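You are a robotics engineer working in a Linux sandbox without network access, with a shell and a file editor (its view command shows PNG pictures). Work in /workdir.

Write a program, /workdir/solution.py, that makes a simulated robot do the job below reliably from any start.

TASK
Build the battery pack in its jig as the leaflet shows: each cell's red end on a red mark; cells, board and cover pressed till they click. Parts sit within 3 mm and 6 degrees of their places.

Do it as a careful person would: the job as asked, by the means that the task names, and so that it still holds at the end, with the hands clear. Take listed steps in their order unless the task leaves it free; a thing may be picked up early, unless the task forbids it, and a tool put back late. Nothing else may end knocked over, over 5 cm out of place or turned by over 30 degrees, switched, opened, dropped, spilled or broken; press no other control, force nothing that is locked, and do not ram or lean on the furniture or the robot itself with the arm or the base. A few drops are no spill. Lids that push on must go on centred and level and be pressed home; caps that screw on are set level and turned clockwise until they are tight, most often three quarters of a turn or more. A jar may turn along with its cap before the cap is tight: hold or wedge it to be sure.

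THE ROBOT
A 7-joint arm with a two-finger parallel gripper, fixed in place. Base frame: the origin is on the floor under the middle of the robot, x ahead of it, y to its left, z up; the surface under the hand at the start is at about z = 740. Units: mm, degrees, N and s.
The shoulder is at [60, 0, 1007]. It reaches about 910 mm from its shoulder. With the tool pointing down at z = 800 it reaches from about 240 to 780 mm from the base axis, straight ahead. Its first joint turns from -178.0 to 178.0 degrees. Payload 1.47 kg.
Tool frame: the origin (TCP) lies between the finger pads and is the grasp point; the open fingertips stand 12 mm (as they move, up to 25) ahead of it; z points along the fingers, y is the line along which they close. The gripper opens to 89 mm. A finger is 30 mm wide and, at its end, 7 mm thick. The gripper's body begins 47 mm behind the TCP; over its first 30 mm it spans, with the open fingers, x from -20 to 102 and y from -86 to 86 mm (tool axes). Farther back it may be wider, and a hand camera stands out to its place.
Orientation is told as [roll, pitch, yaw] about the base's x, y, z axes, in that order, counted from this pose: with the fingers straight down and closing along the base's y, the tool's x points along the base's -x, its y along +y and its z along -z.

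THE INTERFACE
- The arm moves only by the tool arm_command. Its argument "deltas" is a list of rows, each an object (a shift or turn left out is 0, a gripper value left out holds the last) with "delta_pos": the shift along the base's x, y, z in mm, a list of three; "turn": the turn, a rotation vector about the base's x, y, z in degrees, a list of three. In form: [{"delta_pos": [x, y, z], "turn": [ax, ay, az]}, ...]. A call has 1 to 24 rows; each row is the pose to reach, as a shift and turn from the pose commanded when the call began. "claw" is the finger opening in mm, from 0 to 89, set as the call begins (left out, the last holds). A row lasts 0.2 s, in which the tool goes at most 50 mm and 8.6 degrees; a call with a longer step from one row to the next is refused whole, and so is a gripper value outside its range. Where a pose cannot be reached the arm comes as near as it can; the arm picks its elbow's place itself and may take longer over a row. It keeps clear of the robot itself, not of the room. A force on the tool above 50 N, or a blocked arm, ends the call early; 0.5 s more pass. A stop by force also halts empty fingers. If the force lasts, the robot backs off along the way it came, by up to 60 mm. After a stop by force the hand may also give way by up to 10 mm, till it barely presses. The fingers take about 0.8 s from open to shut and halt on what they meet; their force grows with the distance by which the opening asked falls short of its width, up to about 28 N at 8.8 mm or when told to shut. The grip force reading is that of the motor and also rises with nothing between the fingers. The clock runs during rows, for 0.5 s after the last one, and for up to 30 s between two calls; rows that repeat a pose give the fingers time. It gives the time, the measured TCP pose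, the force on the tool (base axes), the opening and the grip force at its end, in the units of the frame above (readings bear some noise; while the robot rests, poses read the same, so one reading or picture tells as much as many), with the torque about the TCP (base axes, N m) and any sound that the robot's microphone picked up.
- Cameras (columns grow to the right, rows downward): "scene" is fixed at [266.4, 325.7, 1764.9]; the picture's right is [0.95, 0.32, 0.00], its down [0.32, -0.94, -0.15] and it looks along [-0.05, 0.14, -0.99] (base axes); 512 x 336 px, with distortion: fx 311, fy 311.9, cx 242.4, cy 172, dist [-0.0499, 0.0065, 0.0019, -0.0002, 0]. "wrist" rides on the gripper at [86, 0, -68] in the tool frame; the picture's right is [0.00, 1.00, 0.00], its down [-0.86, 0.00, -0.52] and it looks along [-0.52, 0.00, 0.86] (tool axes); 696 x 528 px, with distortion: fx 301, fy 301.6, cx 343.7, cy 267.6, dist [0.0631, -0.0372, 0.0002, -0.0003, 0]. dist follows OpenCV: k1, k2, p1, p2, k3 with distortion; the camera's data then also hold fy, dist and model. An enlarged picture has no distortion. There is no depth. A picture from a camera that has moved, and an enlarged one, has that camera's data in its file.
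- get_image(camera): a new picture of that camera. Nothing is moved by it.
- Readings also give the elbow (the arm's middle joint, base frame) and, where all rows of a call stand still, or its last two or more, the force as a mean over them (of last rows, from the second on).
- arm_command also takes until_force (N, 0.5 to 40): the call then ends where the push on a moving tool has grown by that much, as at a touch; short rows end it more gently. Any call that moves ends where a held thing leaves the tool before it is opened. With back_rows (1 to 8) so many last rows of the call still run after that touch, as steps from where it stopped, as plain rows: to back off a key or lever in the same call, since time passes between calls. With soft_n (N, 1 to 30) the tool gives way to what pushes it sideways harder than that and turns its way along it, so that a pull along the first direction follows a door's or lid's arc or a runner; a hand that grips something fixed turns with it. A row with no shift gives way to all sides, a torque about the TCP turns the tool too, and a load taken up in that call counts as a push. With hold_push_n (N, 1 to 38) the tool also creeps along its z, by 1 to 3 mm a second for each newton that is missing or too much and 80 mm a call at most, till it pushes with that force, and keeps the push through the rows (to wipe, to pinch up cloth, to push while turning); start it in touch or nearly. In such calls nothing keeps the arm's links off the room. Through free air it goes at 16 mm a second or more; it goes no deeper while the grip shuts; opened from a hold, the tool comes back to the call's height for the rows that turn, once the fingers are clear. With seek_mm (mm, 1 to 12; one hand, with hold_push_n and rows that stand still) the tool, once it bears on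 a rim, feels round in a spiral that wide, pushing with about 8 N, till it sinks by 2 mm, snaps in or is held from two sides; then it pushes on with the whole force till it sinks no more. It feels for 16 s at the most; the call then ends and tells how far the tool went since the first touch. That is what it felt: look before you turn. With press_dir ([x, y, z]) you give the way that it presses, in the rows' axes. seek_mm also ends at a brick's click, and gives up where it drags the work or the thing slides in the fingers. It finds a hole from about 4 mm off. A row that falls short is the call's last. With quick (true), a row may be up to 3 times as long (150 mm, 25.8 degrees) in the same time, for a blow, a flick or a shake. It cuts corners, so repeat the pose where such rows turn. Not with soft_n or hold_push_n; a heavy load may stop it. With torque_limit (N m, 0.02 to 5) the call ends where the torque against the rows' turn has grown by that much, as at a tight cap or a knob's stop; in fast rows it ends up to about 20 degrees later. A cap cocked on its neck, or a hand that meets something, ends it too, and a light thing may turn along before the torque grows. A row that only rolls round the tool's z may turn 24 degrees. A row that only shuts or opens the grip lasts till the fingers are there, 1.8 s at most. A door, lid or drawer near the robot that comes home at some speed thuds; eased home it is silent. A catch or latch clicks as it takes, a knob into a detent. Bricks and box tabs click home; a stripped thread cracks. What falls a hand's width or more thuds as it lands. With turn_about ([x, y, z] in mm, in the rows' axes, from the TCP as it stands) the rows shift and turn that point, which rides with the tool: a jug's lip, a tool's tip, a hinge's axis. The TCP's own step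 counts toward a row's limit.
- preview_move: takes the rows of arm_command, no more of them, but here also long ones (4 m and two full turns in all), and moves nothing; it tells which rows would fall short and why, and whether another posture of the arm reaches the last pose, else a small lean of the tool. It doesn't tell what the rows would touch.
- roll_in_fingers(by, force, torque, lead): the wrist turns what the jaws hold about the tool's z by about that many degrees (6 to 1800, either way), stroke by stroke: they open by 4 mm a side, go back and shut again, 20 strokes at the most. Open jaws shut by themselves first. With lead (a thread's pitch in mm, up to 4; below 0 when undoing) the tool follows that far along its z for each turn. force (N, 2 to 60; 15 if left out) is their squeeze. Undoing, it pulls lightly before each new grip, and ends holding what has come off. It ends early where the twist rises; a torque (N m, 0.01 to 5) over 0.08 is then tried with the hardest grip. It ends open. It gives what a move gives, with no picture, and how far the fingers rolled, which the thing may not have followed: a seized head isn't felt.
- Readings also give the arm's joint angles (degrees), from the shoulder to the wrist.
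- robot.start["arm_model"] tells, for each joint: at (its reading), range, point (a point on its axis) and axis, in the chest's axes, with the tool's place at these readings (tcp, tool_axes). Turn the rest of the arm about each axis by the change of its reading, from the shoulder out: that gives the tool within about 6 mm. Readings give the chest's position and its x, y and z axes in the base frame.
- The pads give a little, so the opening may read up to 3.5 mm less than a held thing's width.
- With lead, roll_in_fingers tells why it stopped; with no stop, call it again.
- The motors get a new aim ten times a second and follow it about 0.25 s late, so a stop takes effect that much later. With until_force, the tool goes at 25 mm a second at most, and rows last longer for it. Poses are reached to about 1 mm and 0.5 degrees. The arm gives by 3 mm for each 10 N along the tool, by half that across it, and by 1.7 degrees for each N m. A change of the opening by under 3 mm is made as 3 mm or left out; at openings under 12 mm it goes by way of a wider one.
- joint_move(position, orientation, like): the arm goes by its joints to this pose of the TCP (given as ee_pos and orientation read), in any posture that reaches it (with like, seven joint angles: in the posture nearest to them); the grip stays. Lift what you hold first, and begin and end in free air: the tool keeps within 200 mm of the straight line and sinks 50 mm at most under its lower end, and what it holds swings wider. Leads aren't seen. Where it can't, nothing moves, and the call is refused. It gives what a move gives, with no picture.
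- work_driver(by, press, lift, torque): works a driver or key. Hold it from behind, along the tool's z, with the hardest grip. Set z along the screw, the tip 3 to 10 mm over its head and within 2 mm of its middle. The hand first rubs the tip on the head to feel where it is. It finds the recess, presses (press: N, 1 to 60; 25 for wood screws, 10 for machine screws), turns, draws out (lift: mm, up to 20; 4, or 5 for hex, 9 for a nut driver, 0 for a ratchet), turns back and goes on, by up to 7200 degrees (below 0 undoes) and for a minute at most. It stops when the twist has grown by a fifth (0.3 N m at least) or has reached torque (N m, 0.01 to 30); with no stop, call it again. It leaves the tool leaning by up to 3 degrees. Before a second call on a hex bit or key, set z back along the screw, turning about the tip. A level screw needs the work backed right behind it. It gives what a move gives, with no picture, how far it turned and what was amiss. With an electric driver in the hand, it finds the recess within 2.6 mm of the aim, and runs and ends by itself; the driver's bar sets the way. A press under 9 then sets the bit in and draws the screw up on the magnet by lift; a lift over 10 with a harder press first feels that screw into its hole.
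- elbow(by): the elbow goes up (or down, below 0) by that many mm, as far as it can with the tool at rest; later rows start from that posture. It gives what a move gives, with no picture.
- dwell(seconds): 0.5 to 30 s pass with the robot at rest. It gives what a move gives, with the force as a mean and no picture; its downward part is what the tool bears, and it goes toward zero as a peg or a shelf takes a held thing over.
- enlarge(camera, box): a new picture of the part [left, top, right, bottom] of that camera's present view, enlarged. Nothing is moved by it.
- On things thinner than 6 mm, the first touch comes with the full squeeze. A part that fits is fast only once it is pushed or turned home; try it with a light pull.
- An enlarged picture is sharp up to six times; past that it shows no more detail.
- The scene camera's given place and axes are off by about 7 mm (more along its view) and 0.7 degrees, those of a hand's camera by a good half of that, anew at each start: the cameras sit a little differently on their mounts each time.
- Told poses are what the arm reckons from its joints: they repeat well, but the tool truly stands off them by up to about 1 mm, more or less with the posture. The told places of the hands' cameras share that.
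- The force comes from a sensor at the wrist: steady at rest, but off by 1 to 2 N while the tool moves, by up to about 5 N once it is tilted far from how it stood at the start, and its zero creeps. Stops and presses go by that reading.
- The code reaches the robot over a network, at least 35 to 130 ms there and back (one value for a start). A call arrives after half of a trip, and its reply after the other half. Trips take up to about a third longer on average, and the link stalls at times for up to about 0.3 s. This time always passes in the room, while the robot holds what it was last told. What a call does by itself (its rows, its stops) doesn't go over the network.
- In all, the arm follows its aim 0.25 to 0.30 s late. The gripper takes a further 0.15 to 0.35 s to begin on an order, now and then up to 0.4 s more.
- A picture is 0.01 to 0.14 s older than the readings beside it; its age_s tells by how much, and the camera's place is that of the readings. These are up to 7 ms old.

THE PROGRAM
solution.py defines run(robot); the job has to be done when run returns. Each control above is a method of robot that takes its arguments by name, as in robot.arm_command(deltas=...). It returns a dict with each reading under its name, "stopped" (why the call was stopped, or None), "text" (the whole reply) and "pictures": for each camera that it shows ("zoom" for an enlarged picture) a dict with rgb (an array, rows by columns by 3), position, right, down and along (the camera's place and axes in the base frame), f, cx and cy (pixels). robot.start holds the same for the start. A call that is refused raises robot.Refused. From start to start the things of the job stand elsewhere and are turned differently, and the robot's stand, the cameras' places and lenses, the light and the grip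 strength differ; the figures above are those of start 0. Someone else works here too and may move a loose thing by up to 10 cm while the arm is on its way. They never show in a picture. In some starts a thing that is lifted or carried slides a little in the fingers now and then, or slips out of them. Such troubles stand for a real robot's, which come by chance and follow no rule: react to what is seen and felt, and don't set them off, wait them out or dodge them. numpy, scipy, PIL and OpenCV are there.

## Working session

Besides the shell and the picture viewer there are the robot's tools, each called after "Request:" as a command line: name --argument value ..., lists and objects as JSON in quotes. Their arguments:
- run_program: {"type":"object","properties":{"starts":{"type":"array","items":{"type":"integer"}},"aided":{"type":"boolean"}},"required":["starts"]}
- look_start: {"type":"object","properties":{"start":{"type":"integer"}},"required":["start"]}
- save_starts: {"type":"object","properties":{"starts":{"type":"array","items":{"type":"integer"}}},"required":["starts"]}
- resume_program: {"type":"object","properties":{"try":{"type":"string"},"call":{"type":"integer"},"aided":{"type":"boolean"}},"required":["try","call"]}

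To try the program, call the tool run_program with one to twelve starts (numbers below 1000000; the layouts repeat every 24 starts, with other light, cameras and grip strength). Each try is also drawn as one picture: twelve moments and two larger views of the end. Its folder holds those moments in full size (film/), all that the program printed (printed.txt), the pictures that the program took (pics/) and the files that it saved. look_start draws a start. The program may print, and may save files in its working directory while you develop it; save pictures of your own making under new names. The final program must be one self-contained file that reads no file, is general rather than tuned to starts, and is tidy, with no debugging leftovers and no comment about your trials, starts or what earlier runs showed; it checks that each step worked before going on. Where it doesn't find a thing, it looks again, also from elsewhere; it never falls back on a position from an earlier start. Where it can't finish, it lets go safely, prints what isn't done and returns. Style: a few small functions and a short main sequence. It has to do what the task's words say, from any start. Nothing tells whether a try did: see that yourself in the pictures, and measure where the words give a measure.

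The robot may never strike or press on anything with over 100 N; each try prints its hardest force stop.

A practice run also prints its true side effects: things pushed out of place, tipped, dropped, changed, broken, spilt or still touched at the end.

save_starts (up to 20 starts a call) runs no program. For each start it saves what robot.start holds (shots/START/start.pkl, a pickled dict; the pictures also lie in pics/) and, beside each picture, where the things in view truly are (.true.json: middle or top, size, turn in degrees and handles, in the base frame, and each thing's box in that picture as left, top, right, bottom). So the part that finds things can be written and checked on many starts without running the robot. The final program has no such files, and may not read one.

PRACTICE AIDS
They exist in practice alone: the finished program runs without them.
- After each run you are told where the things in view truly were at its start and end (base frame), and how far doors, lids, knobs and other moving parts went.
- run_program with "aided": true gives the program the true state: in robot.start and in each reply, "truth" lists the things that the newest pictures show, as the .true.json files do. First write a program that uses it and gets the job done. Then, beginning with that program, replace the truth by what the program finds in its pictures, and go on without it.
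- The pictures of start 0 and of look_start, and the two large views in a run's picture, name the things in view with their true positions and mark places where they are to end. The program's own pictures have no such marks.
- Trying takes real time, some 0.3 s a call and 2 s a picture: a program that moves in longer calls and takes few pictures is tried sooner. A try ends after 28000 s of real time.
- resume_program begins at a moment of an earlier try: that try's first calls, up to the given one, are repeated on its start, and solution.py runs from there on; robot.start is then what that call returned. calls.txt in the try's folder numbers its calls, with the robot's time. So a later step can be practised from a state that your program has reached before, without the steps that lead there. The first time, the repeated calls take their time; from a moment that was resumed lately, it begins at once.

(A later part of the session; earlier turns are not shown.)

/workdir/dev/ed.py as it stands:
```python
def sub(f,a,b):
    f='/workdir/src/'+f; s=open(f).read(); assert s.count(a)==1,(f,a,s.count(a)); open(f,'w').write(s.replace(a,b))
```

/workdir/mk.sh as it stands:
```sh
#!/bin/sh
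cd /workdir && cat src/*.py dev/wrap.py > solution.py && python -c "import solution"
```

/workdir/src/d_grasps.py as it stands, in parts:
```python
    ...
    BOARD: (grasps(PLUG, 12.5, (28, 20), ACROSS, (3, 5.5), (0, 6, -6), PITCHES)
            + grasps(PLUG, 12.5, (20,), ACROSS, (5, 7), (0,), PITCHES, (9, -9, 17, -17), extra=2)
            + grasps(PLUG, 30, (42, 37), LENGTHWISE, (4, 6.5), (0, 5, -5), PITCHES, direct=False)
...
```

```bash
cd /workdir; cut -c1-220 runs/033_start6/log.txt | sed -n '1,400p' | grep -n -i -E "board|trouble|hold" | head -70
```

```text
9:   58 #54   hold shell share 0.93 [ 0.1 -0.7  0.  -0.1  0.4 -0.1] w 57.0 
13:   78 #73   locate board share 0.85 [-311.4  249.7    0.     0.     0.    -0.1] moved [-0.  -0.5 -1.2  2.2 -0.6  0.2]
14:   84 #76   took board w 11.9 cost 0.0 direct [14.   0.  28.5  0.   0.   0. ] dev [-0.1  0.   0.1] room 60 stretch 439 F [0.3 0.1 0.2] J[49, 29, 26, 118, -21, 38, -91] el -58
16:   92 #82 >>> Trouble: test drop
23:  124 #106 sits False board share 0.02 [ 0.3 -1.5  0.   0.   0.  -0.7]
24:  129 #112   locate board share 0.80 [-223.   447.1   -0.    -0.    -0.    -5.4] moved [ 0.1 -1.4  2.  -1.7  0.3 -0. ]
26:  134 #114 >>> Trouble: the fingers met something at the board
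31:  164 #138 sits False board share 0.03 [ 0.3 -1.5 -0.   0.   0.  -0.5]
32:  170 #144   locate board share 0.63 [-223.   447.    -0.     0.     0.    -5.2] moved [-0.2 -0.8  0.7 -3.2 -0.2 -0.1]
33:  176 #147   took board w 30.1 cost 10.5 STAGE [ 14.   -5.1  33.3  30.    0.  -90. ] dev [0.2 0.  0.5] room 20 stretch 540 F [ 0.1 -0.7  0.6] J[58, 50, 15, 90, -5, 12, -15] el -34
35:  196 #161   locate board share 0.63 [-529.4  188.9    4.    -0.     0.     0.7] moved [ 0.2  0.2  0.   0.   0.  -0. ]
36:  202 #164   took board w 11.9 cost 0.0 direct [14.   0.  28.5  0.   0.   0. ] dev [-0.3  0.  -0.2] room 64 stretch 366 F [ 0.3 -0.5  0.7] J[137, 19, -36, 134, 21, 32, -96] el 57
38:  206 #167 >>> Trouble: a move was stopped: stopped in row 4: the held thing left the tool; the commanded pose is now the measured one
45:  232 #191 sits False board share 0.00 [ 0. -0.  0.  0. -0.  0.]
46:  236 #197   locate board share 0.59 [-519.9  245.     0.    -0.     0.     4.3] moved [ 1.1 -0.7 -0.3  0.4  0.4 -0.2]
47:  242 #200   took board w 11.9 cost 4.3 direct [ 14.    5.1  32.1  -9.    0.  180. ] dev [0.  0.  0.2] room 56 stretch 465 F [ 0.2 -0.2  0.6] J[89, 29, 10, 112, -5, 49, 97] el -20
48:  246 #204   hold board share 0.74 [-1.5  1.2 -0.5  0.1  0.3 -0.1] w 11.9 
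50:  253 #210   hold board share 0.73 [-1.5  1.2 -0.3  0.   0.4 -0.2] w 11.9 
52:  260 #216   hold board share 0.73 [-1.4  1.6 -0.8  0.   0.3 -0.2] w 11.9 
54:  267 #222   hold board share 0.79 [-1.5  1.6 -0.6  0.   0.2 -0.1] w 11.9 
56:  275 #228   hold board share 0.65 [-1.3  1.5 -0.7  0.   0.5 -0. ] w 11.9 
58:  282 #234   hold board share 0.66 [-1.7  1.2 -0.7  0.   0.6 -0. ] w 11.9 
60:  287 #240   hold board share 0.00 [ 0.  0.  0. -0.  0.  0.] w 0.0 
63:  299 #246 >>> Trouble: the board does not lie in its seat
68:  327 #270 sits False board share 0.03 [-0.5 -2.3  0.   0.  -0.1 -1.1]
100:  610 #490 >>> Trouble: no board is in sight and in reach
101:  610 #490 >>> Not done: board
```

```bash
cd /workdir; grep -h -E "hold board|took board" runs/02[6-9]*/log.txt | sed -E 's/ F \[.*//' | cut -c1-150 | tail -70; sed -n 44,66p runs/033_start6/log.txt | cut -c1-170
```

```text
  497 #407   took board w 29.6 cost 11.9 STAGE [  9.1   4.1  35.2 -23.1  -7.6 -91.6] dev [0.8 0.  0.5] room 18 stretch 625
  522 #424   took board w 12.0 cost 0.0 direct [14.   0.  28.5  0.   0.   0. ] dev [0.3 0.  0.3] room 65 stretch 385
  525 #428   hold board share 0.56 [ 0.   0.3  0.5 -0.  -0.  -0.4] w 12.0 
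  493 #428   took board w 30.0 cost 7.2 STAGE [ 14.    1.5  31.   -8.   -0.  -90. ] dev [ 0.4  0.  -0.3] room 24 stretch 468
  451 #383   took board w 12.0 cost 0.0 direct [ 14.    0.   28.5   0.    0.  180. ] dev [ 0.4  0.  -0.2] room 22 stretch 490
  456 #387   hold board share 0.65 [ 0.2 -0.3 -0.   0.   0.3  0.1] w 12.0 
  503 #436   took board w 12.0 cost 2.4 direct [ 11.    0.   31.6   0.  -16.    0. ] dev [ 0.3  0.  -0.2] room 19 stretch 468
  508 #440   hold board share 0.61 [ 0.4 -0.1 -0.2  0.  -0.1  0.4] w 12.0 
  554 #448   took board w 12.2 cost 2.4 direct [ 11.    0.   31.6   0.  -16.    0. ] dev [-0.1  0.   0.1] room 38 stretch 612
  559 #452   hold board share 0.59 [ 1.2 -0.1 -0.3 -0.  -0.1 -0. ] w 12.2 
  554 #469   took board w 11.9 cost 0.0 direct [14.   0.  28.5  0.   0.   0. ] dev [ 0.   0.  -0.1] room 73 stretch 462
  558 #473   hold board share 0.64 [ 1.   0.2 -0.7 -0.  -0.   0.3] w 11.9 
  565 #479   hold board share 0.67 [ 0.7  0.2 -0.6 -0.  -0.2  0.2] w 11.9 
  446 #383   took board w 12.0 cost 0.0 direct [14.   0.  28.5  0.   0.   0. ] dev [ 0.1  0.  -0.2] room 60 stretch 490
  452 #387   hold board share 0.58 [-0.1  0.2  0.7 -0.  -0.2  0.2] w 12.0 
  487 #426   took board w 11.8 cost 0.0 direct [ 14.    0.   28.5   0.    0.  180. ] dev [ 0.1  0.  -0.2] room 24 stretch 524
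  500 #433   hold board share 0.60 [-0.3 -0.2 -0.2 -0.  -0.  -0.3] w 11.8 
  449 #372   took board w 12.0 cost 1.2 direct [12.5  0.  30.3  0.  -8.   0. ] dev [-0.1  0.  -0.5] room 13 stretch 618
  466 #379   hold board share 0.63 [-0.3  0.1 -0.  -0.   0.   0.1] w 12.0 
  454 #378   took board w 11.9 cost 0.0 direct [ 14.    0.   28.5   0.    0.  180. ] dev [0.  0.  0.1] room 35 stretch 550
  467 #385   hold board share 0.73 [ 0.5 -0.3  0.4  0.  -0.1 -0.6] w 11.9 
  229 #188   straighten J[74, -10, 3, 109, 0, 81, -14] el 2
  232 #191 sits False board share 0.00 [ 0. -0.  0.  0. -0.  0.]
  236 #197   locate board share 0.59 [-519.9  245.     0.    -0.     0.     4.3] moved [ 1.1 -0.7 -0.3  0.4  0.4 -0.2]
  242 #200   took board w 11.9 cost 4.3 direct [ 14.    5.1  32.1  -9.    0.  180. ] dev [0.  0.  0.2] room 56 stretch 465 F [ 0.2 -0.2  0.6] J[89, 29, 10, 112, -5, 49, 9
  246 #204   hold board share 0.74 [-1.5  1.2 -0.5  0.1  0.3 -0.1] w 11.9 
  251 #206   touch True tool-goal [0.4 0.5 5.8] z 809.0 F [ 0.5 -0.5  2. ]
  253 #210   hold board share 0.73 [-1.5  1.2 -0.3  0.   0.4 -0.2] w 11.9 
  258 #212   touch True tool-goal [0.1 0.7 5.9] z 809.1 F [ 0.6 -0.4  1.8]
  260 #216   hold board share 0.73 [-1.4  1.6 -0.8  0.   0.3 -0.2] w 11.9 
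  265 #218   touch True tool-goal [0.3 0.8 5.3] z 808.5 F [ 0.5 -0.6  0.9]
  267 #222   hold board share 0.79 [-1.5  1.6 -0.6  0.   0.2 -0.1] w 11.9 
  272 #224   touch True tool-goal [0.2 1.  5.9] z 809.1 F [ 0.4 -0.4  2. ]
  275 #228   hold board share 0.65 [-1.3  1.5 -0.7  0.   0.5 -0. ] w 11.9 
  279 #230   touch True tool-goal [0.1 1.1 6. ] z 809.2 F [ 0.2 -0.7  2.1]
  282 #234   hold board share 0.66 [-1.7  1.2 -0.7  0.   0.6 -0. ] w 11.9 
  285 #236   touch True tool-goal [ 0.2  0.2 13.3] z 816.5 F [ 0.4 -0.3  0.5]
  287 #240   hold board share 0.00 [ 0.  0.  0. -0.  0.  0.] w 0.0 
  292 #242   touch False tool-goal [-0.2 -0.   0.2] z 803.4 F [ 0.5 -0.3  0.4]
  299 #246   touch False tool-goal [ 0.3  0.1 -0.3] z 803.5 F [ 0.4 -0.3  0.6]
  299 #246 >>> Trouble: the board does not lie in its seat
  306 #249   straighten J[79, -10, -2, 109, 0, 81, -13] el -2
  310 #257 survey jig [-495  352   12  -13] | shell tray [-530  145    0    1] | cell tray [-244  133    0    0] | plate tray [-180  357    0   -2] | cell [-222   19   11
  316 #261   locate jig share 0.84 [-495.4  350.8   11.5   -0.    -0.   -12.6] moved [ 0.2 -0.8 -0.5  0.  -0.  -0. ]
```

```bash
cd /workdir; for d in runs/0[12][0-9]_start* runs/03*; do [ -f $d/log.txt ] && grep -A1 "hold board" $d/log.txt | grep -v '^--' | sed -E 's/ F \[.*//; s/^ *[0-9]+ #[0-9]+ +//' | paste - - | sed "s|^|$(basename $d) |" ; done | sed -E 's/hold board //; s/tool-goal//' | cut -c1-140 | tail -75
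```

```text
022_start0 share 0.77 [-1.  -0.7  0.2 -0.  -0.1 -0.3] w 11.8 	touch True  [0.5 0.5 2.7] z 803.6
022_start1 share 0.60 [-1.   0.1 -0.4  0.   0.1  0.1] w 12.0 	touch True  [0.5 0.3 4.1] z 805.0
022_start1 share 0.61 [-1.3  0.2 -0.6 -0.   0.1  0.1] w 12.0 	touch True  [0.5 0.2 3.7] z 804.6
022_start2 share 0.67 [-1.1 -0.7 -0.8 -0.   0.3 -0.3] w 11.9 	touch True  [-0.1  0.6  2.6] z 801.5
022_start4 share 0.71 [-0.4 -0.2  0.4 -0.   0.1 -0.3] w 12.0 	touch True  [0.7 0.5 2.4] z 802.0
022_start5 share 0.52 [ 0.7  0.6 -1.1 -0.  -0.5 -0.2] w 12.0 	touch True  [-0.2 -0.2  3.7] z 803.4
023_start10 share 0.61 [ 0.5  0.3 -0.3  0.   0.1 -0.3] w 12.0 	touch True  [0.3 0.  2.9] z 805.3
023_start11 share 0.59 [-0.6 -0.3  0.  -0.  -0.2 -0.2] w 11.9 	touch True  [0.4 0.  3.6] z 803.0
023_start12 share 0.61 [ 0.9  0.2 -0.5  0.   0.1 -0.4] w 12.0 	touch True  [-0.5  0.2  2.8] z 805.4
023_start14 share 0.66 [-1.7 -0.9  0.7 -0.  -1.6 -0.1] w 12.2 SLID	touch True  [ 0.2 -0.5  7.7] z 805.4
023_start14 share 0.56 [ 0.2 -0.4  0.1 -0.  -0.1 -0.1] w 12.2 	touch True  [-0.  -0.4  7.3] z 805.0
023_start14 share 0.57 [ 0.5 -0.1 -0.  -0.1 -0.2 -0.1] w 12.2 	touch True  [-0.   0.1  7.7] z 805.4
023_start14 share 0.61 [ 0.4  0.1  0.1 -0.1 -0.4 -0.2] w 12.2 	touch True  [0.6 0.  4.6] z 802.3
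023_start14 share 0.59 [ 0.4 -0.2  0.3 -0.1 -0.4 -0.2] w 12.2 	touch True  [ 0.2 -0.3  7.6] z 805.3
023_start14 share 0.55 [ 1.1 -0.2  0.5 -0.  -0.6 -0.2] w 12.2 	touch True  [0.2 0.4 4.7] z 802.4
023_start14 share 0.54 [ 0.4 -0.3  0.1 -0.  -0.5 -0.1] w 12.2 	touch True  [0.4 0.  7.4] z 805.1
023_start14 share 0.65 [ 0.  -0.2 -0.  -0.1 -0.4 -0.1] w 12.2 	touch True  [ 0.5 -0.2  4.4] z 802.1
023_start14 share 0.57 [ 0.3 -0.3  0.2 -0.  -0.5 -0.1] w 12.2 	touch True  [-0.  -0.2  7.3] z 805.0
023_start14 share 0.56 [ 0.5 -0.4  0.1 -0.  -0.6 -0.1] w 12.2 	touch True  [0.2 0.1 7.4] z 805.1
023_start14 share 0.59 [-0.2 -0.6  0.4  0.   0.3 -0.2] w 12.2 	touch True  [0.9 0.3 2.5] z 801.0
023_start15 share 0.55 [ 1.6 -1.1 -0.4 -0.  -0.2 -0. ] w 12.0 SLID	touch True  [0.1 0.1 3.4] z 807.4
023_start16 share 0.58 [ 0.4 -0.9 -0.5  0.   0.4  0.1] w 12.0 	touch True  [-0.5  0.9  3.4] z 803.3
023_start6 share 0.61 [ 0.2  0.3  0.2 -0.   0.2 -0.3] w 11.9 	touch True  [-0.1  0.2  2.6] z 801.1
023_start7 share 0.34 [-1.1  0.2  0.1 -0.  -2.5  0.2] w 12.2 	touch True  [0.2 0.4 4.8] z 808.5
023_start7 share 0.37 [-1.2  0.3 -0.2 -0.  -2.4  0.1] w 12.2 	touch True  [0.  0.4 5.1] z 808.8
023_start7 share 0.57 [ 1.9  0.   0.  -0.  -0.1  0.1] w 12.2 SLID	touch True  [0.  0.3 2.7] z 806.4
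023_start8 share 0.48 [ 0.5  0.6  0.   0.  -0.9 -0.4] w 11.8 	touch True  [-0.4  0.1  2.8] z 808.6
023_start9 share 0.62 [ 0.1  0.7 -0.1 -0.  -0.1  0.1] w 11.9 	touch True  [-0.1  0.2  3. ] z 801.9
029_start17 share 0.56 [ 0.   0.3  0.5 -0.  -0.  -0.4] w 12.0 	touch True  [0.2 0.7 2.5] z 802.0
029_start19 share 0.65 [ 0.2 -0.3 -0.   0.   0.3  0.1] w 12.0 	touch True  [ 0.1 -0.   2.9] z 802.0
029_start20 share 0.61 [ 0.4 -0.1 -0.2  0.  -0.1  0.4] w 12.0 	touch True  [0.  0.4 2.5] z 804.8
029_start21 share 0.59 [ 1.2 -0.1 -0.3 -0.  -0.1 -0. ] w 12.2 	touch True  [0.1 0.4 3.4] z 805.4
029_start22 share 0.64 [ 1.   0.2 -0.7 -0.  -0.   0.3] w 11.9 	touch True  [-0.   0.5  5.8] z 805.0
029_start22 share 0.67 [ 0.7  0.2 -0.6 -0.  -0.2  0.2] w 11.9 	touch True  [0.1 0.3 3.8] z 803.0
029_start23 share 0.58 [-0.1  0.2  0.7 -0.  -0.2  0.2] w 12.0 	touch True  [0.1 0.4 2.5] z 801.5
029_start24 share 0.60 [-0.3 -0.2 -0.2 -0.  -0.  -0.3] w 11.8 	touch True  [-0.1  0.2  3. ] z 801.9
029_start25 share 0.63 [-0.3  0.1 -0.  -0.   0.   0.1] w 12.0 	touch True  [0.2 0.4 3.2] z 803.7
029_start26 share 0.73 [ 0.5 -0.3  0.4  0.  -0.1 -0.6] w 11.9 	touch True  [-0.4  0.7  2.8] z 802.1
030_start18 share 0.56 [ 0.3 -0.1  0.4  0.  -0.2 -0.2] w 12.0 	touch True  [0.2 0.  2.5] z 801.4
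031_start1 share 0.45 [ 0.2  0.2  2.  -0.  -2.4 -0.4] w 12.0 SLID	touch True  [0.3 0.2 1.7] z 806.4
032_start27 share 0.70 [-1.5 -0.1 -0.8 -0.   0.2 -0. ] w 11.9 	touch True  [-0.3  0.2  2.6] z 803.8
033_start6 share 0.74 [-1.5  1.2 -0.5  0.1  0.3 -0.1] w 11.9 	touch True  [0.4 0.5 5.8] z 809.0
033_start6 share 0.73 [-1.5  1.2 -0.3  0.   0.4 -0.2] w 11.9 	touch True  [0.1 0.7 5.9] z 809.1
033_start6 share 0.73 [-1.4  1.6 -0.8  0.   0.3 -0.2] w 11.9 	touch True  [0.3 0.8 5.3] z 808.5
033_start6 share 0.79 [-1.5  1.6 -0.6  0.   0.2 -0.1] w 11.9 	touch True  [0.2 1.  5.9] z 809.1
033_start6 share 0.65 [-1.3  1.5 -0.7  0.   0.5 -0. ] w 11.9 	touch True  [0.1 1.1 6. ] z 809.2
033_start6 share 0.66 [-1.7  1.2 -0.7  0.   0.6 -0. ] w 11.9 	touch True  [ 0.2  0.2 13.3] z 816.5
033_start6 share 0.00 [ 0.  0.  0. -0.  0.  0.] w 0.0 	touch False  [-0.2 -0.   0.2] z 803.4
```

```bash
cd /workdir/dev; cat ov.py; cat rec.py; python ov.py 2 033_start6:204:board 033_start6:234:board 029_start26:385:board 032_start27:0:board 2>&1 | tail
```

```text
from rec import *
ims=[]
for a in sys.argv[2:]:
    run,n,name=a.split(':'); rec,view,frame,width=load(run)
    rs=[r for r in rec if r['n']==int(n) and r['name'].startswith(name) and r['by']!='pick_out']
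    ims+=overlay(max(rs,key=lambda r:r['result'][1]),view)
mont(ims,'/workdir/pics/a.png',int(sys.argv[1]),2.1/int(sys.argv[1]))
import sys,json; sys.path.insert(0,'/workdir/dev')
from t_cal import *
MODELS={m.name:m for m in list(globals().values()) if isinstance(m,Model)}
def load(run):
    d='/workdir/runs/'+run; rec,frame,width=pickle.load(open(d+'/rec.pkl','rb'))
    zs=sorted(glob.glob(d+'/pics/*_zoom.png'),key=lambda f:int(os.path.basename(f).split('_')[0]))
    def view(meta):
        k,mount,mat,tool,opening=meta[:5]; p=json.load(open(zs[k][:-3]+'json')); p['position']=np.array(p['position'])-(meta[5] if len(meta)>5 else 0); p['rgb']=cv2.imread(zs[k])[:,:,::-1]
        return View(p,mount,mat,[carry(tool,c) for _,c in fingers(opening)])
    return rec,view,frame,width
def model_of(r):
    m=MODELS[r['name']]; b=[(MODELS[n],s) for n,s in r['built']]
    if r['by'] in('inspect',): return m.among(b[1:])
    if r['name']=='jig' and r['by']!='pick_out': return m.among(b)
    return m
def overlay(r,view,where=None):
    return [tag(draw(view(v),[(model_of(r),r['result'][0] if where is None else where)]),'#%d %s %.2f'%(r['n'],r['by'][:8],r['result'][1])) for v in r['views']]
if __name__=='__main__':
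    rec,view,frame,width=load(sys.argv[1]); ims=[]
    for a in sys.argv[2:]:
        n,_,name=a.partition(':'); rs=[r for r in rec if r['n']==int(n) and r['name'].startswith(name) and r['by']!='pick_out']
        ims+=overlay(max(rs,key=lambda r:r['result'][1]),view)
    mont(ims,'/workdir/pics/a.png',3 if len(ims)>4 else 2,.95)
Traceback (most recent call last):
  File "/workdir/dev/ov.py", line 6, in <module>
    ims+=overlay(max(rs,key=lambda r:r['result'][1]),view)
                 ~~~^^^^^^^^^^^^^^^^^^^^^^^^^^^^^^^^
ValueError: max() iterable argument is empty
```

```bash
cd /workdir/dev; grep "hold board" ../runs/032_start27/log.txt ../runs/029_start26/log.txt; python ov.py 2 033_start6:204:board 033_start6:234:board 029_start26:385:board 029_start22:473:board 2>&1 | tail
```

```text
../runs/032_start27/log.txt:  147 #127   hold board share 0.70 [-1.5 -0.1 -0.8 -0.   0.2 -0. ] w 11.9 
../runs/029_start26/log.txt:  467 #385   hold board share 0.73 [ 0.5 -0.3  0.4  0.  -0.1 -0.6] w 11.9 
```

View /workdir/pics/a.png

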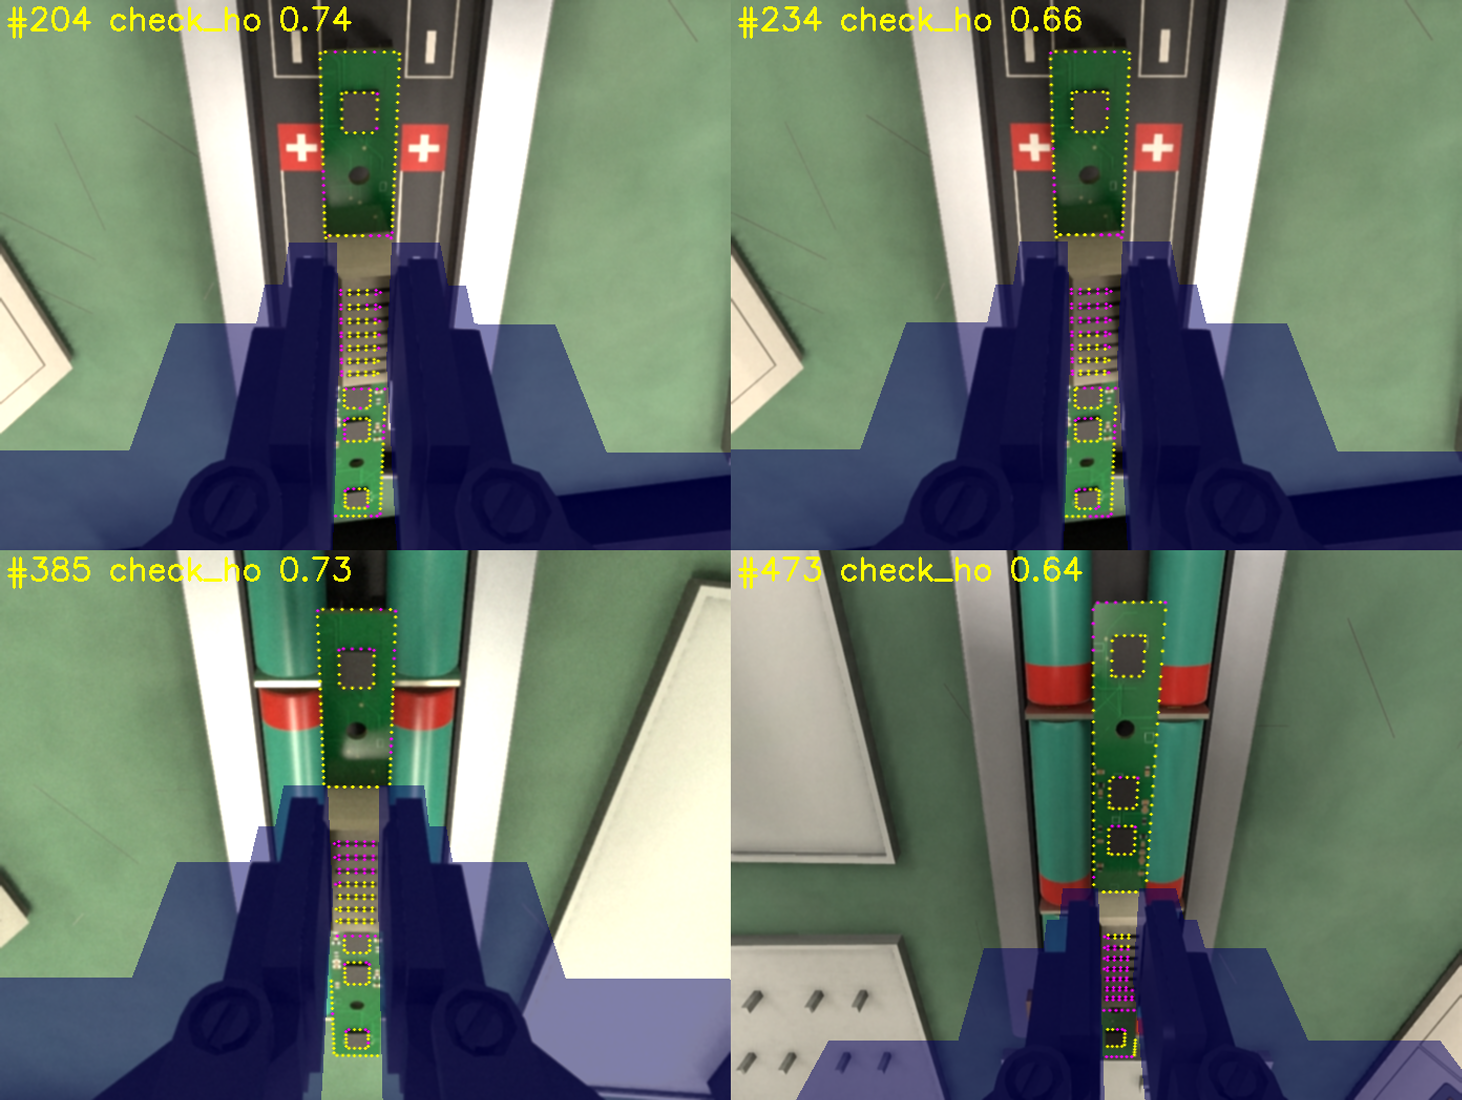

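```bash
cd /workdir/dev; python - <<'E'
from ed import sub
sub('d_grasps.py', "(9, -9, 17, -17), extra=2)", "(9, -9, 17, -17), direct=False)")
E
cd ..; cat dev/ed.py; ./mk.sh; cat dev/sum.py; (cd dev; timeout 500 python t_lay2.py | tail -26)
```

```text
def sub(f,a,b):
    f='/workdir/src/'+f; s=open(f).read(); assert s.count(a)==1,(f,a,s.count(a)); open(f,'w').write(s.replace(a,b))
import sys,glob,re
for d in sorted(glob.glob('/workdir/runs/%s*'%sys.argv[1]),key=lambda d:int(d.split('start')[1])):
    L=open(d+'/log.txt').read().split('\n'); out=[]; prev=''
    for l in L:
        l=re.sub(r'\s+',' ',l).strip()
        m=re.search(r'touch True tool-goal \[ ?(\S+) +(\S+) +(\S+) ?\]',l)
        if 'Trouble' in l or 'SLID' in l or 'Not done' in l or 'thud' in l or ('HEARD/STOP' in l and 'snap' not in l and 'left the' not in l) or ('sits False' in l and 'inspect' not in prev): out.append(l[:int(sys.argv[2]) if len(sys.argv)>2 else 130])
        elif m and float(m.group(3))>(8.5 if "hold" not in prev else 4.5): out.append('blk%s:%s'%(l.split()[1],m.group(3)))
        prev=l
    t=[l for l in L if l.strip()][-1].split()
    print('==',d.split('/')[-1],'BUILT' if 'is built' in ''.join(L) else 'FAILED',t[0],t[1],'stage',''.join(L).count('STAGE'),' '.join(o for o in out if o.startswith('blk')))
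    for o in [o for o in out if not o.startswith('blk')][:14]: print('    ',o)
0 | cell 14 [[23.  0.] s447 r53 st]
1
2
3
4 | contact 13 [[  4. -21.] s622 r29]
5
6
7
8 | board 20 [[ 16. -23.] s624 r11 st]
9
10
11
12 | cell 17 [[  9. -23.] s634 r17]
13
14
15
16
17 | board 22 [[-17. -16.] s599 r17 st]
18
19
20 | cell 16 [[23. -0.] s630 r20 st]
21
22
23
```

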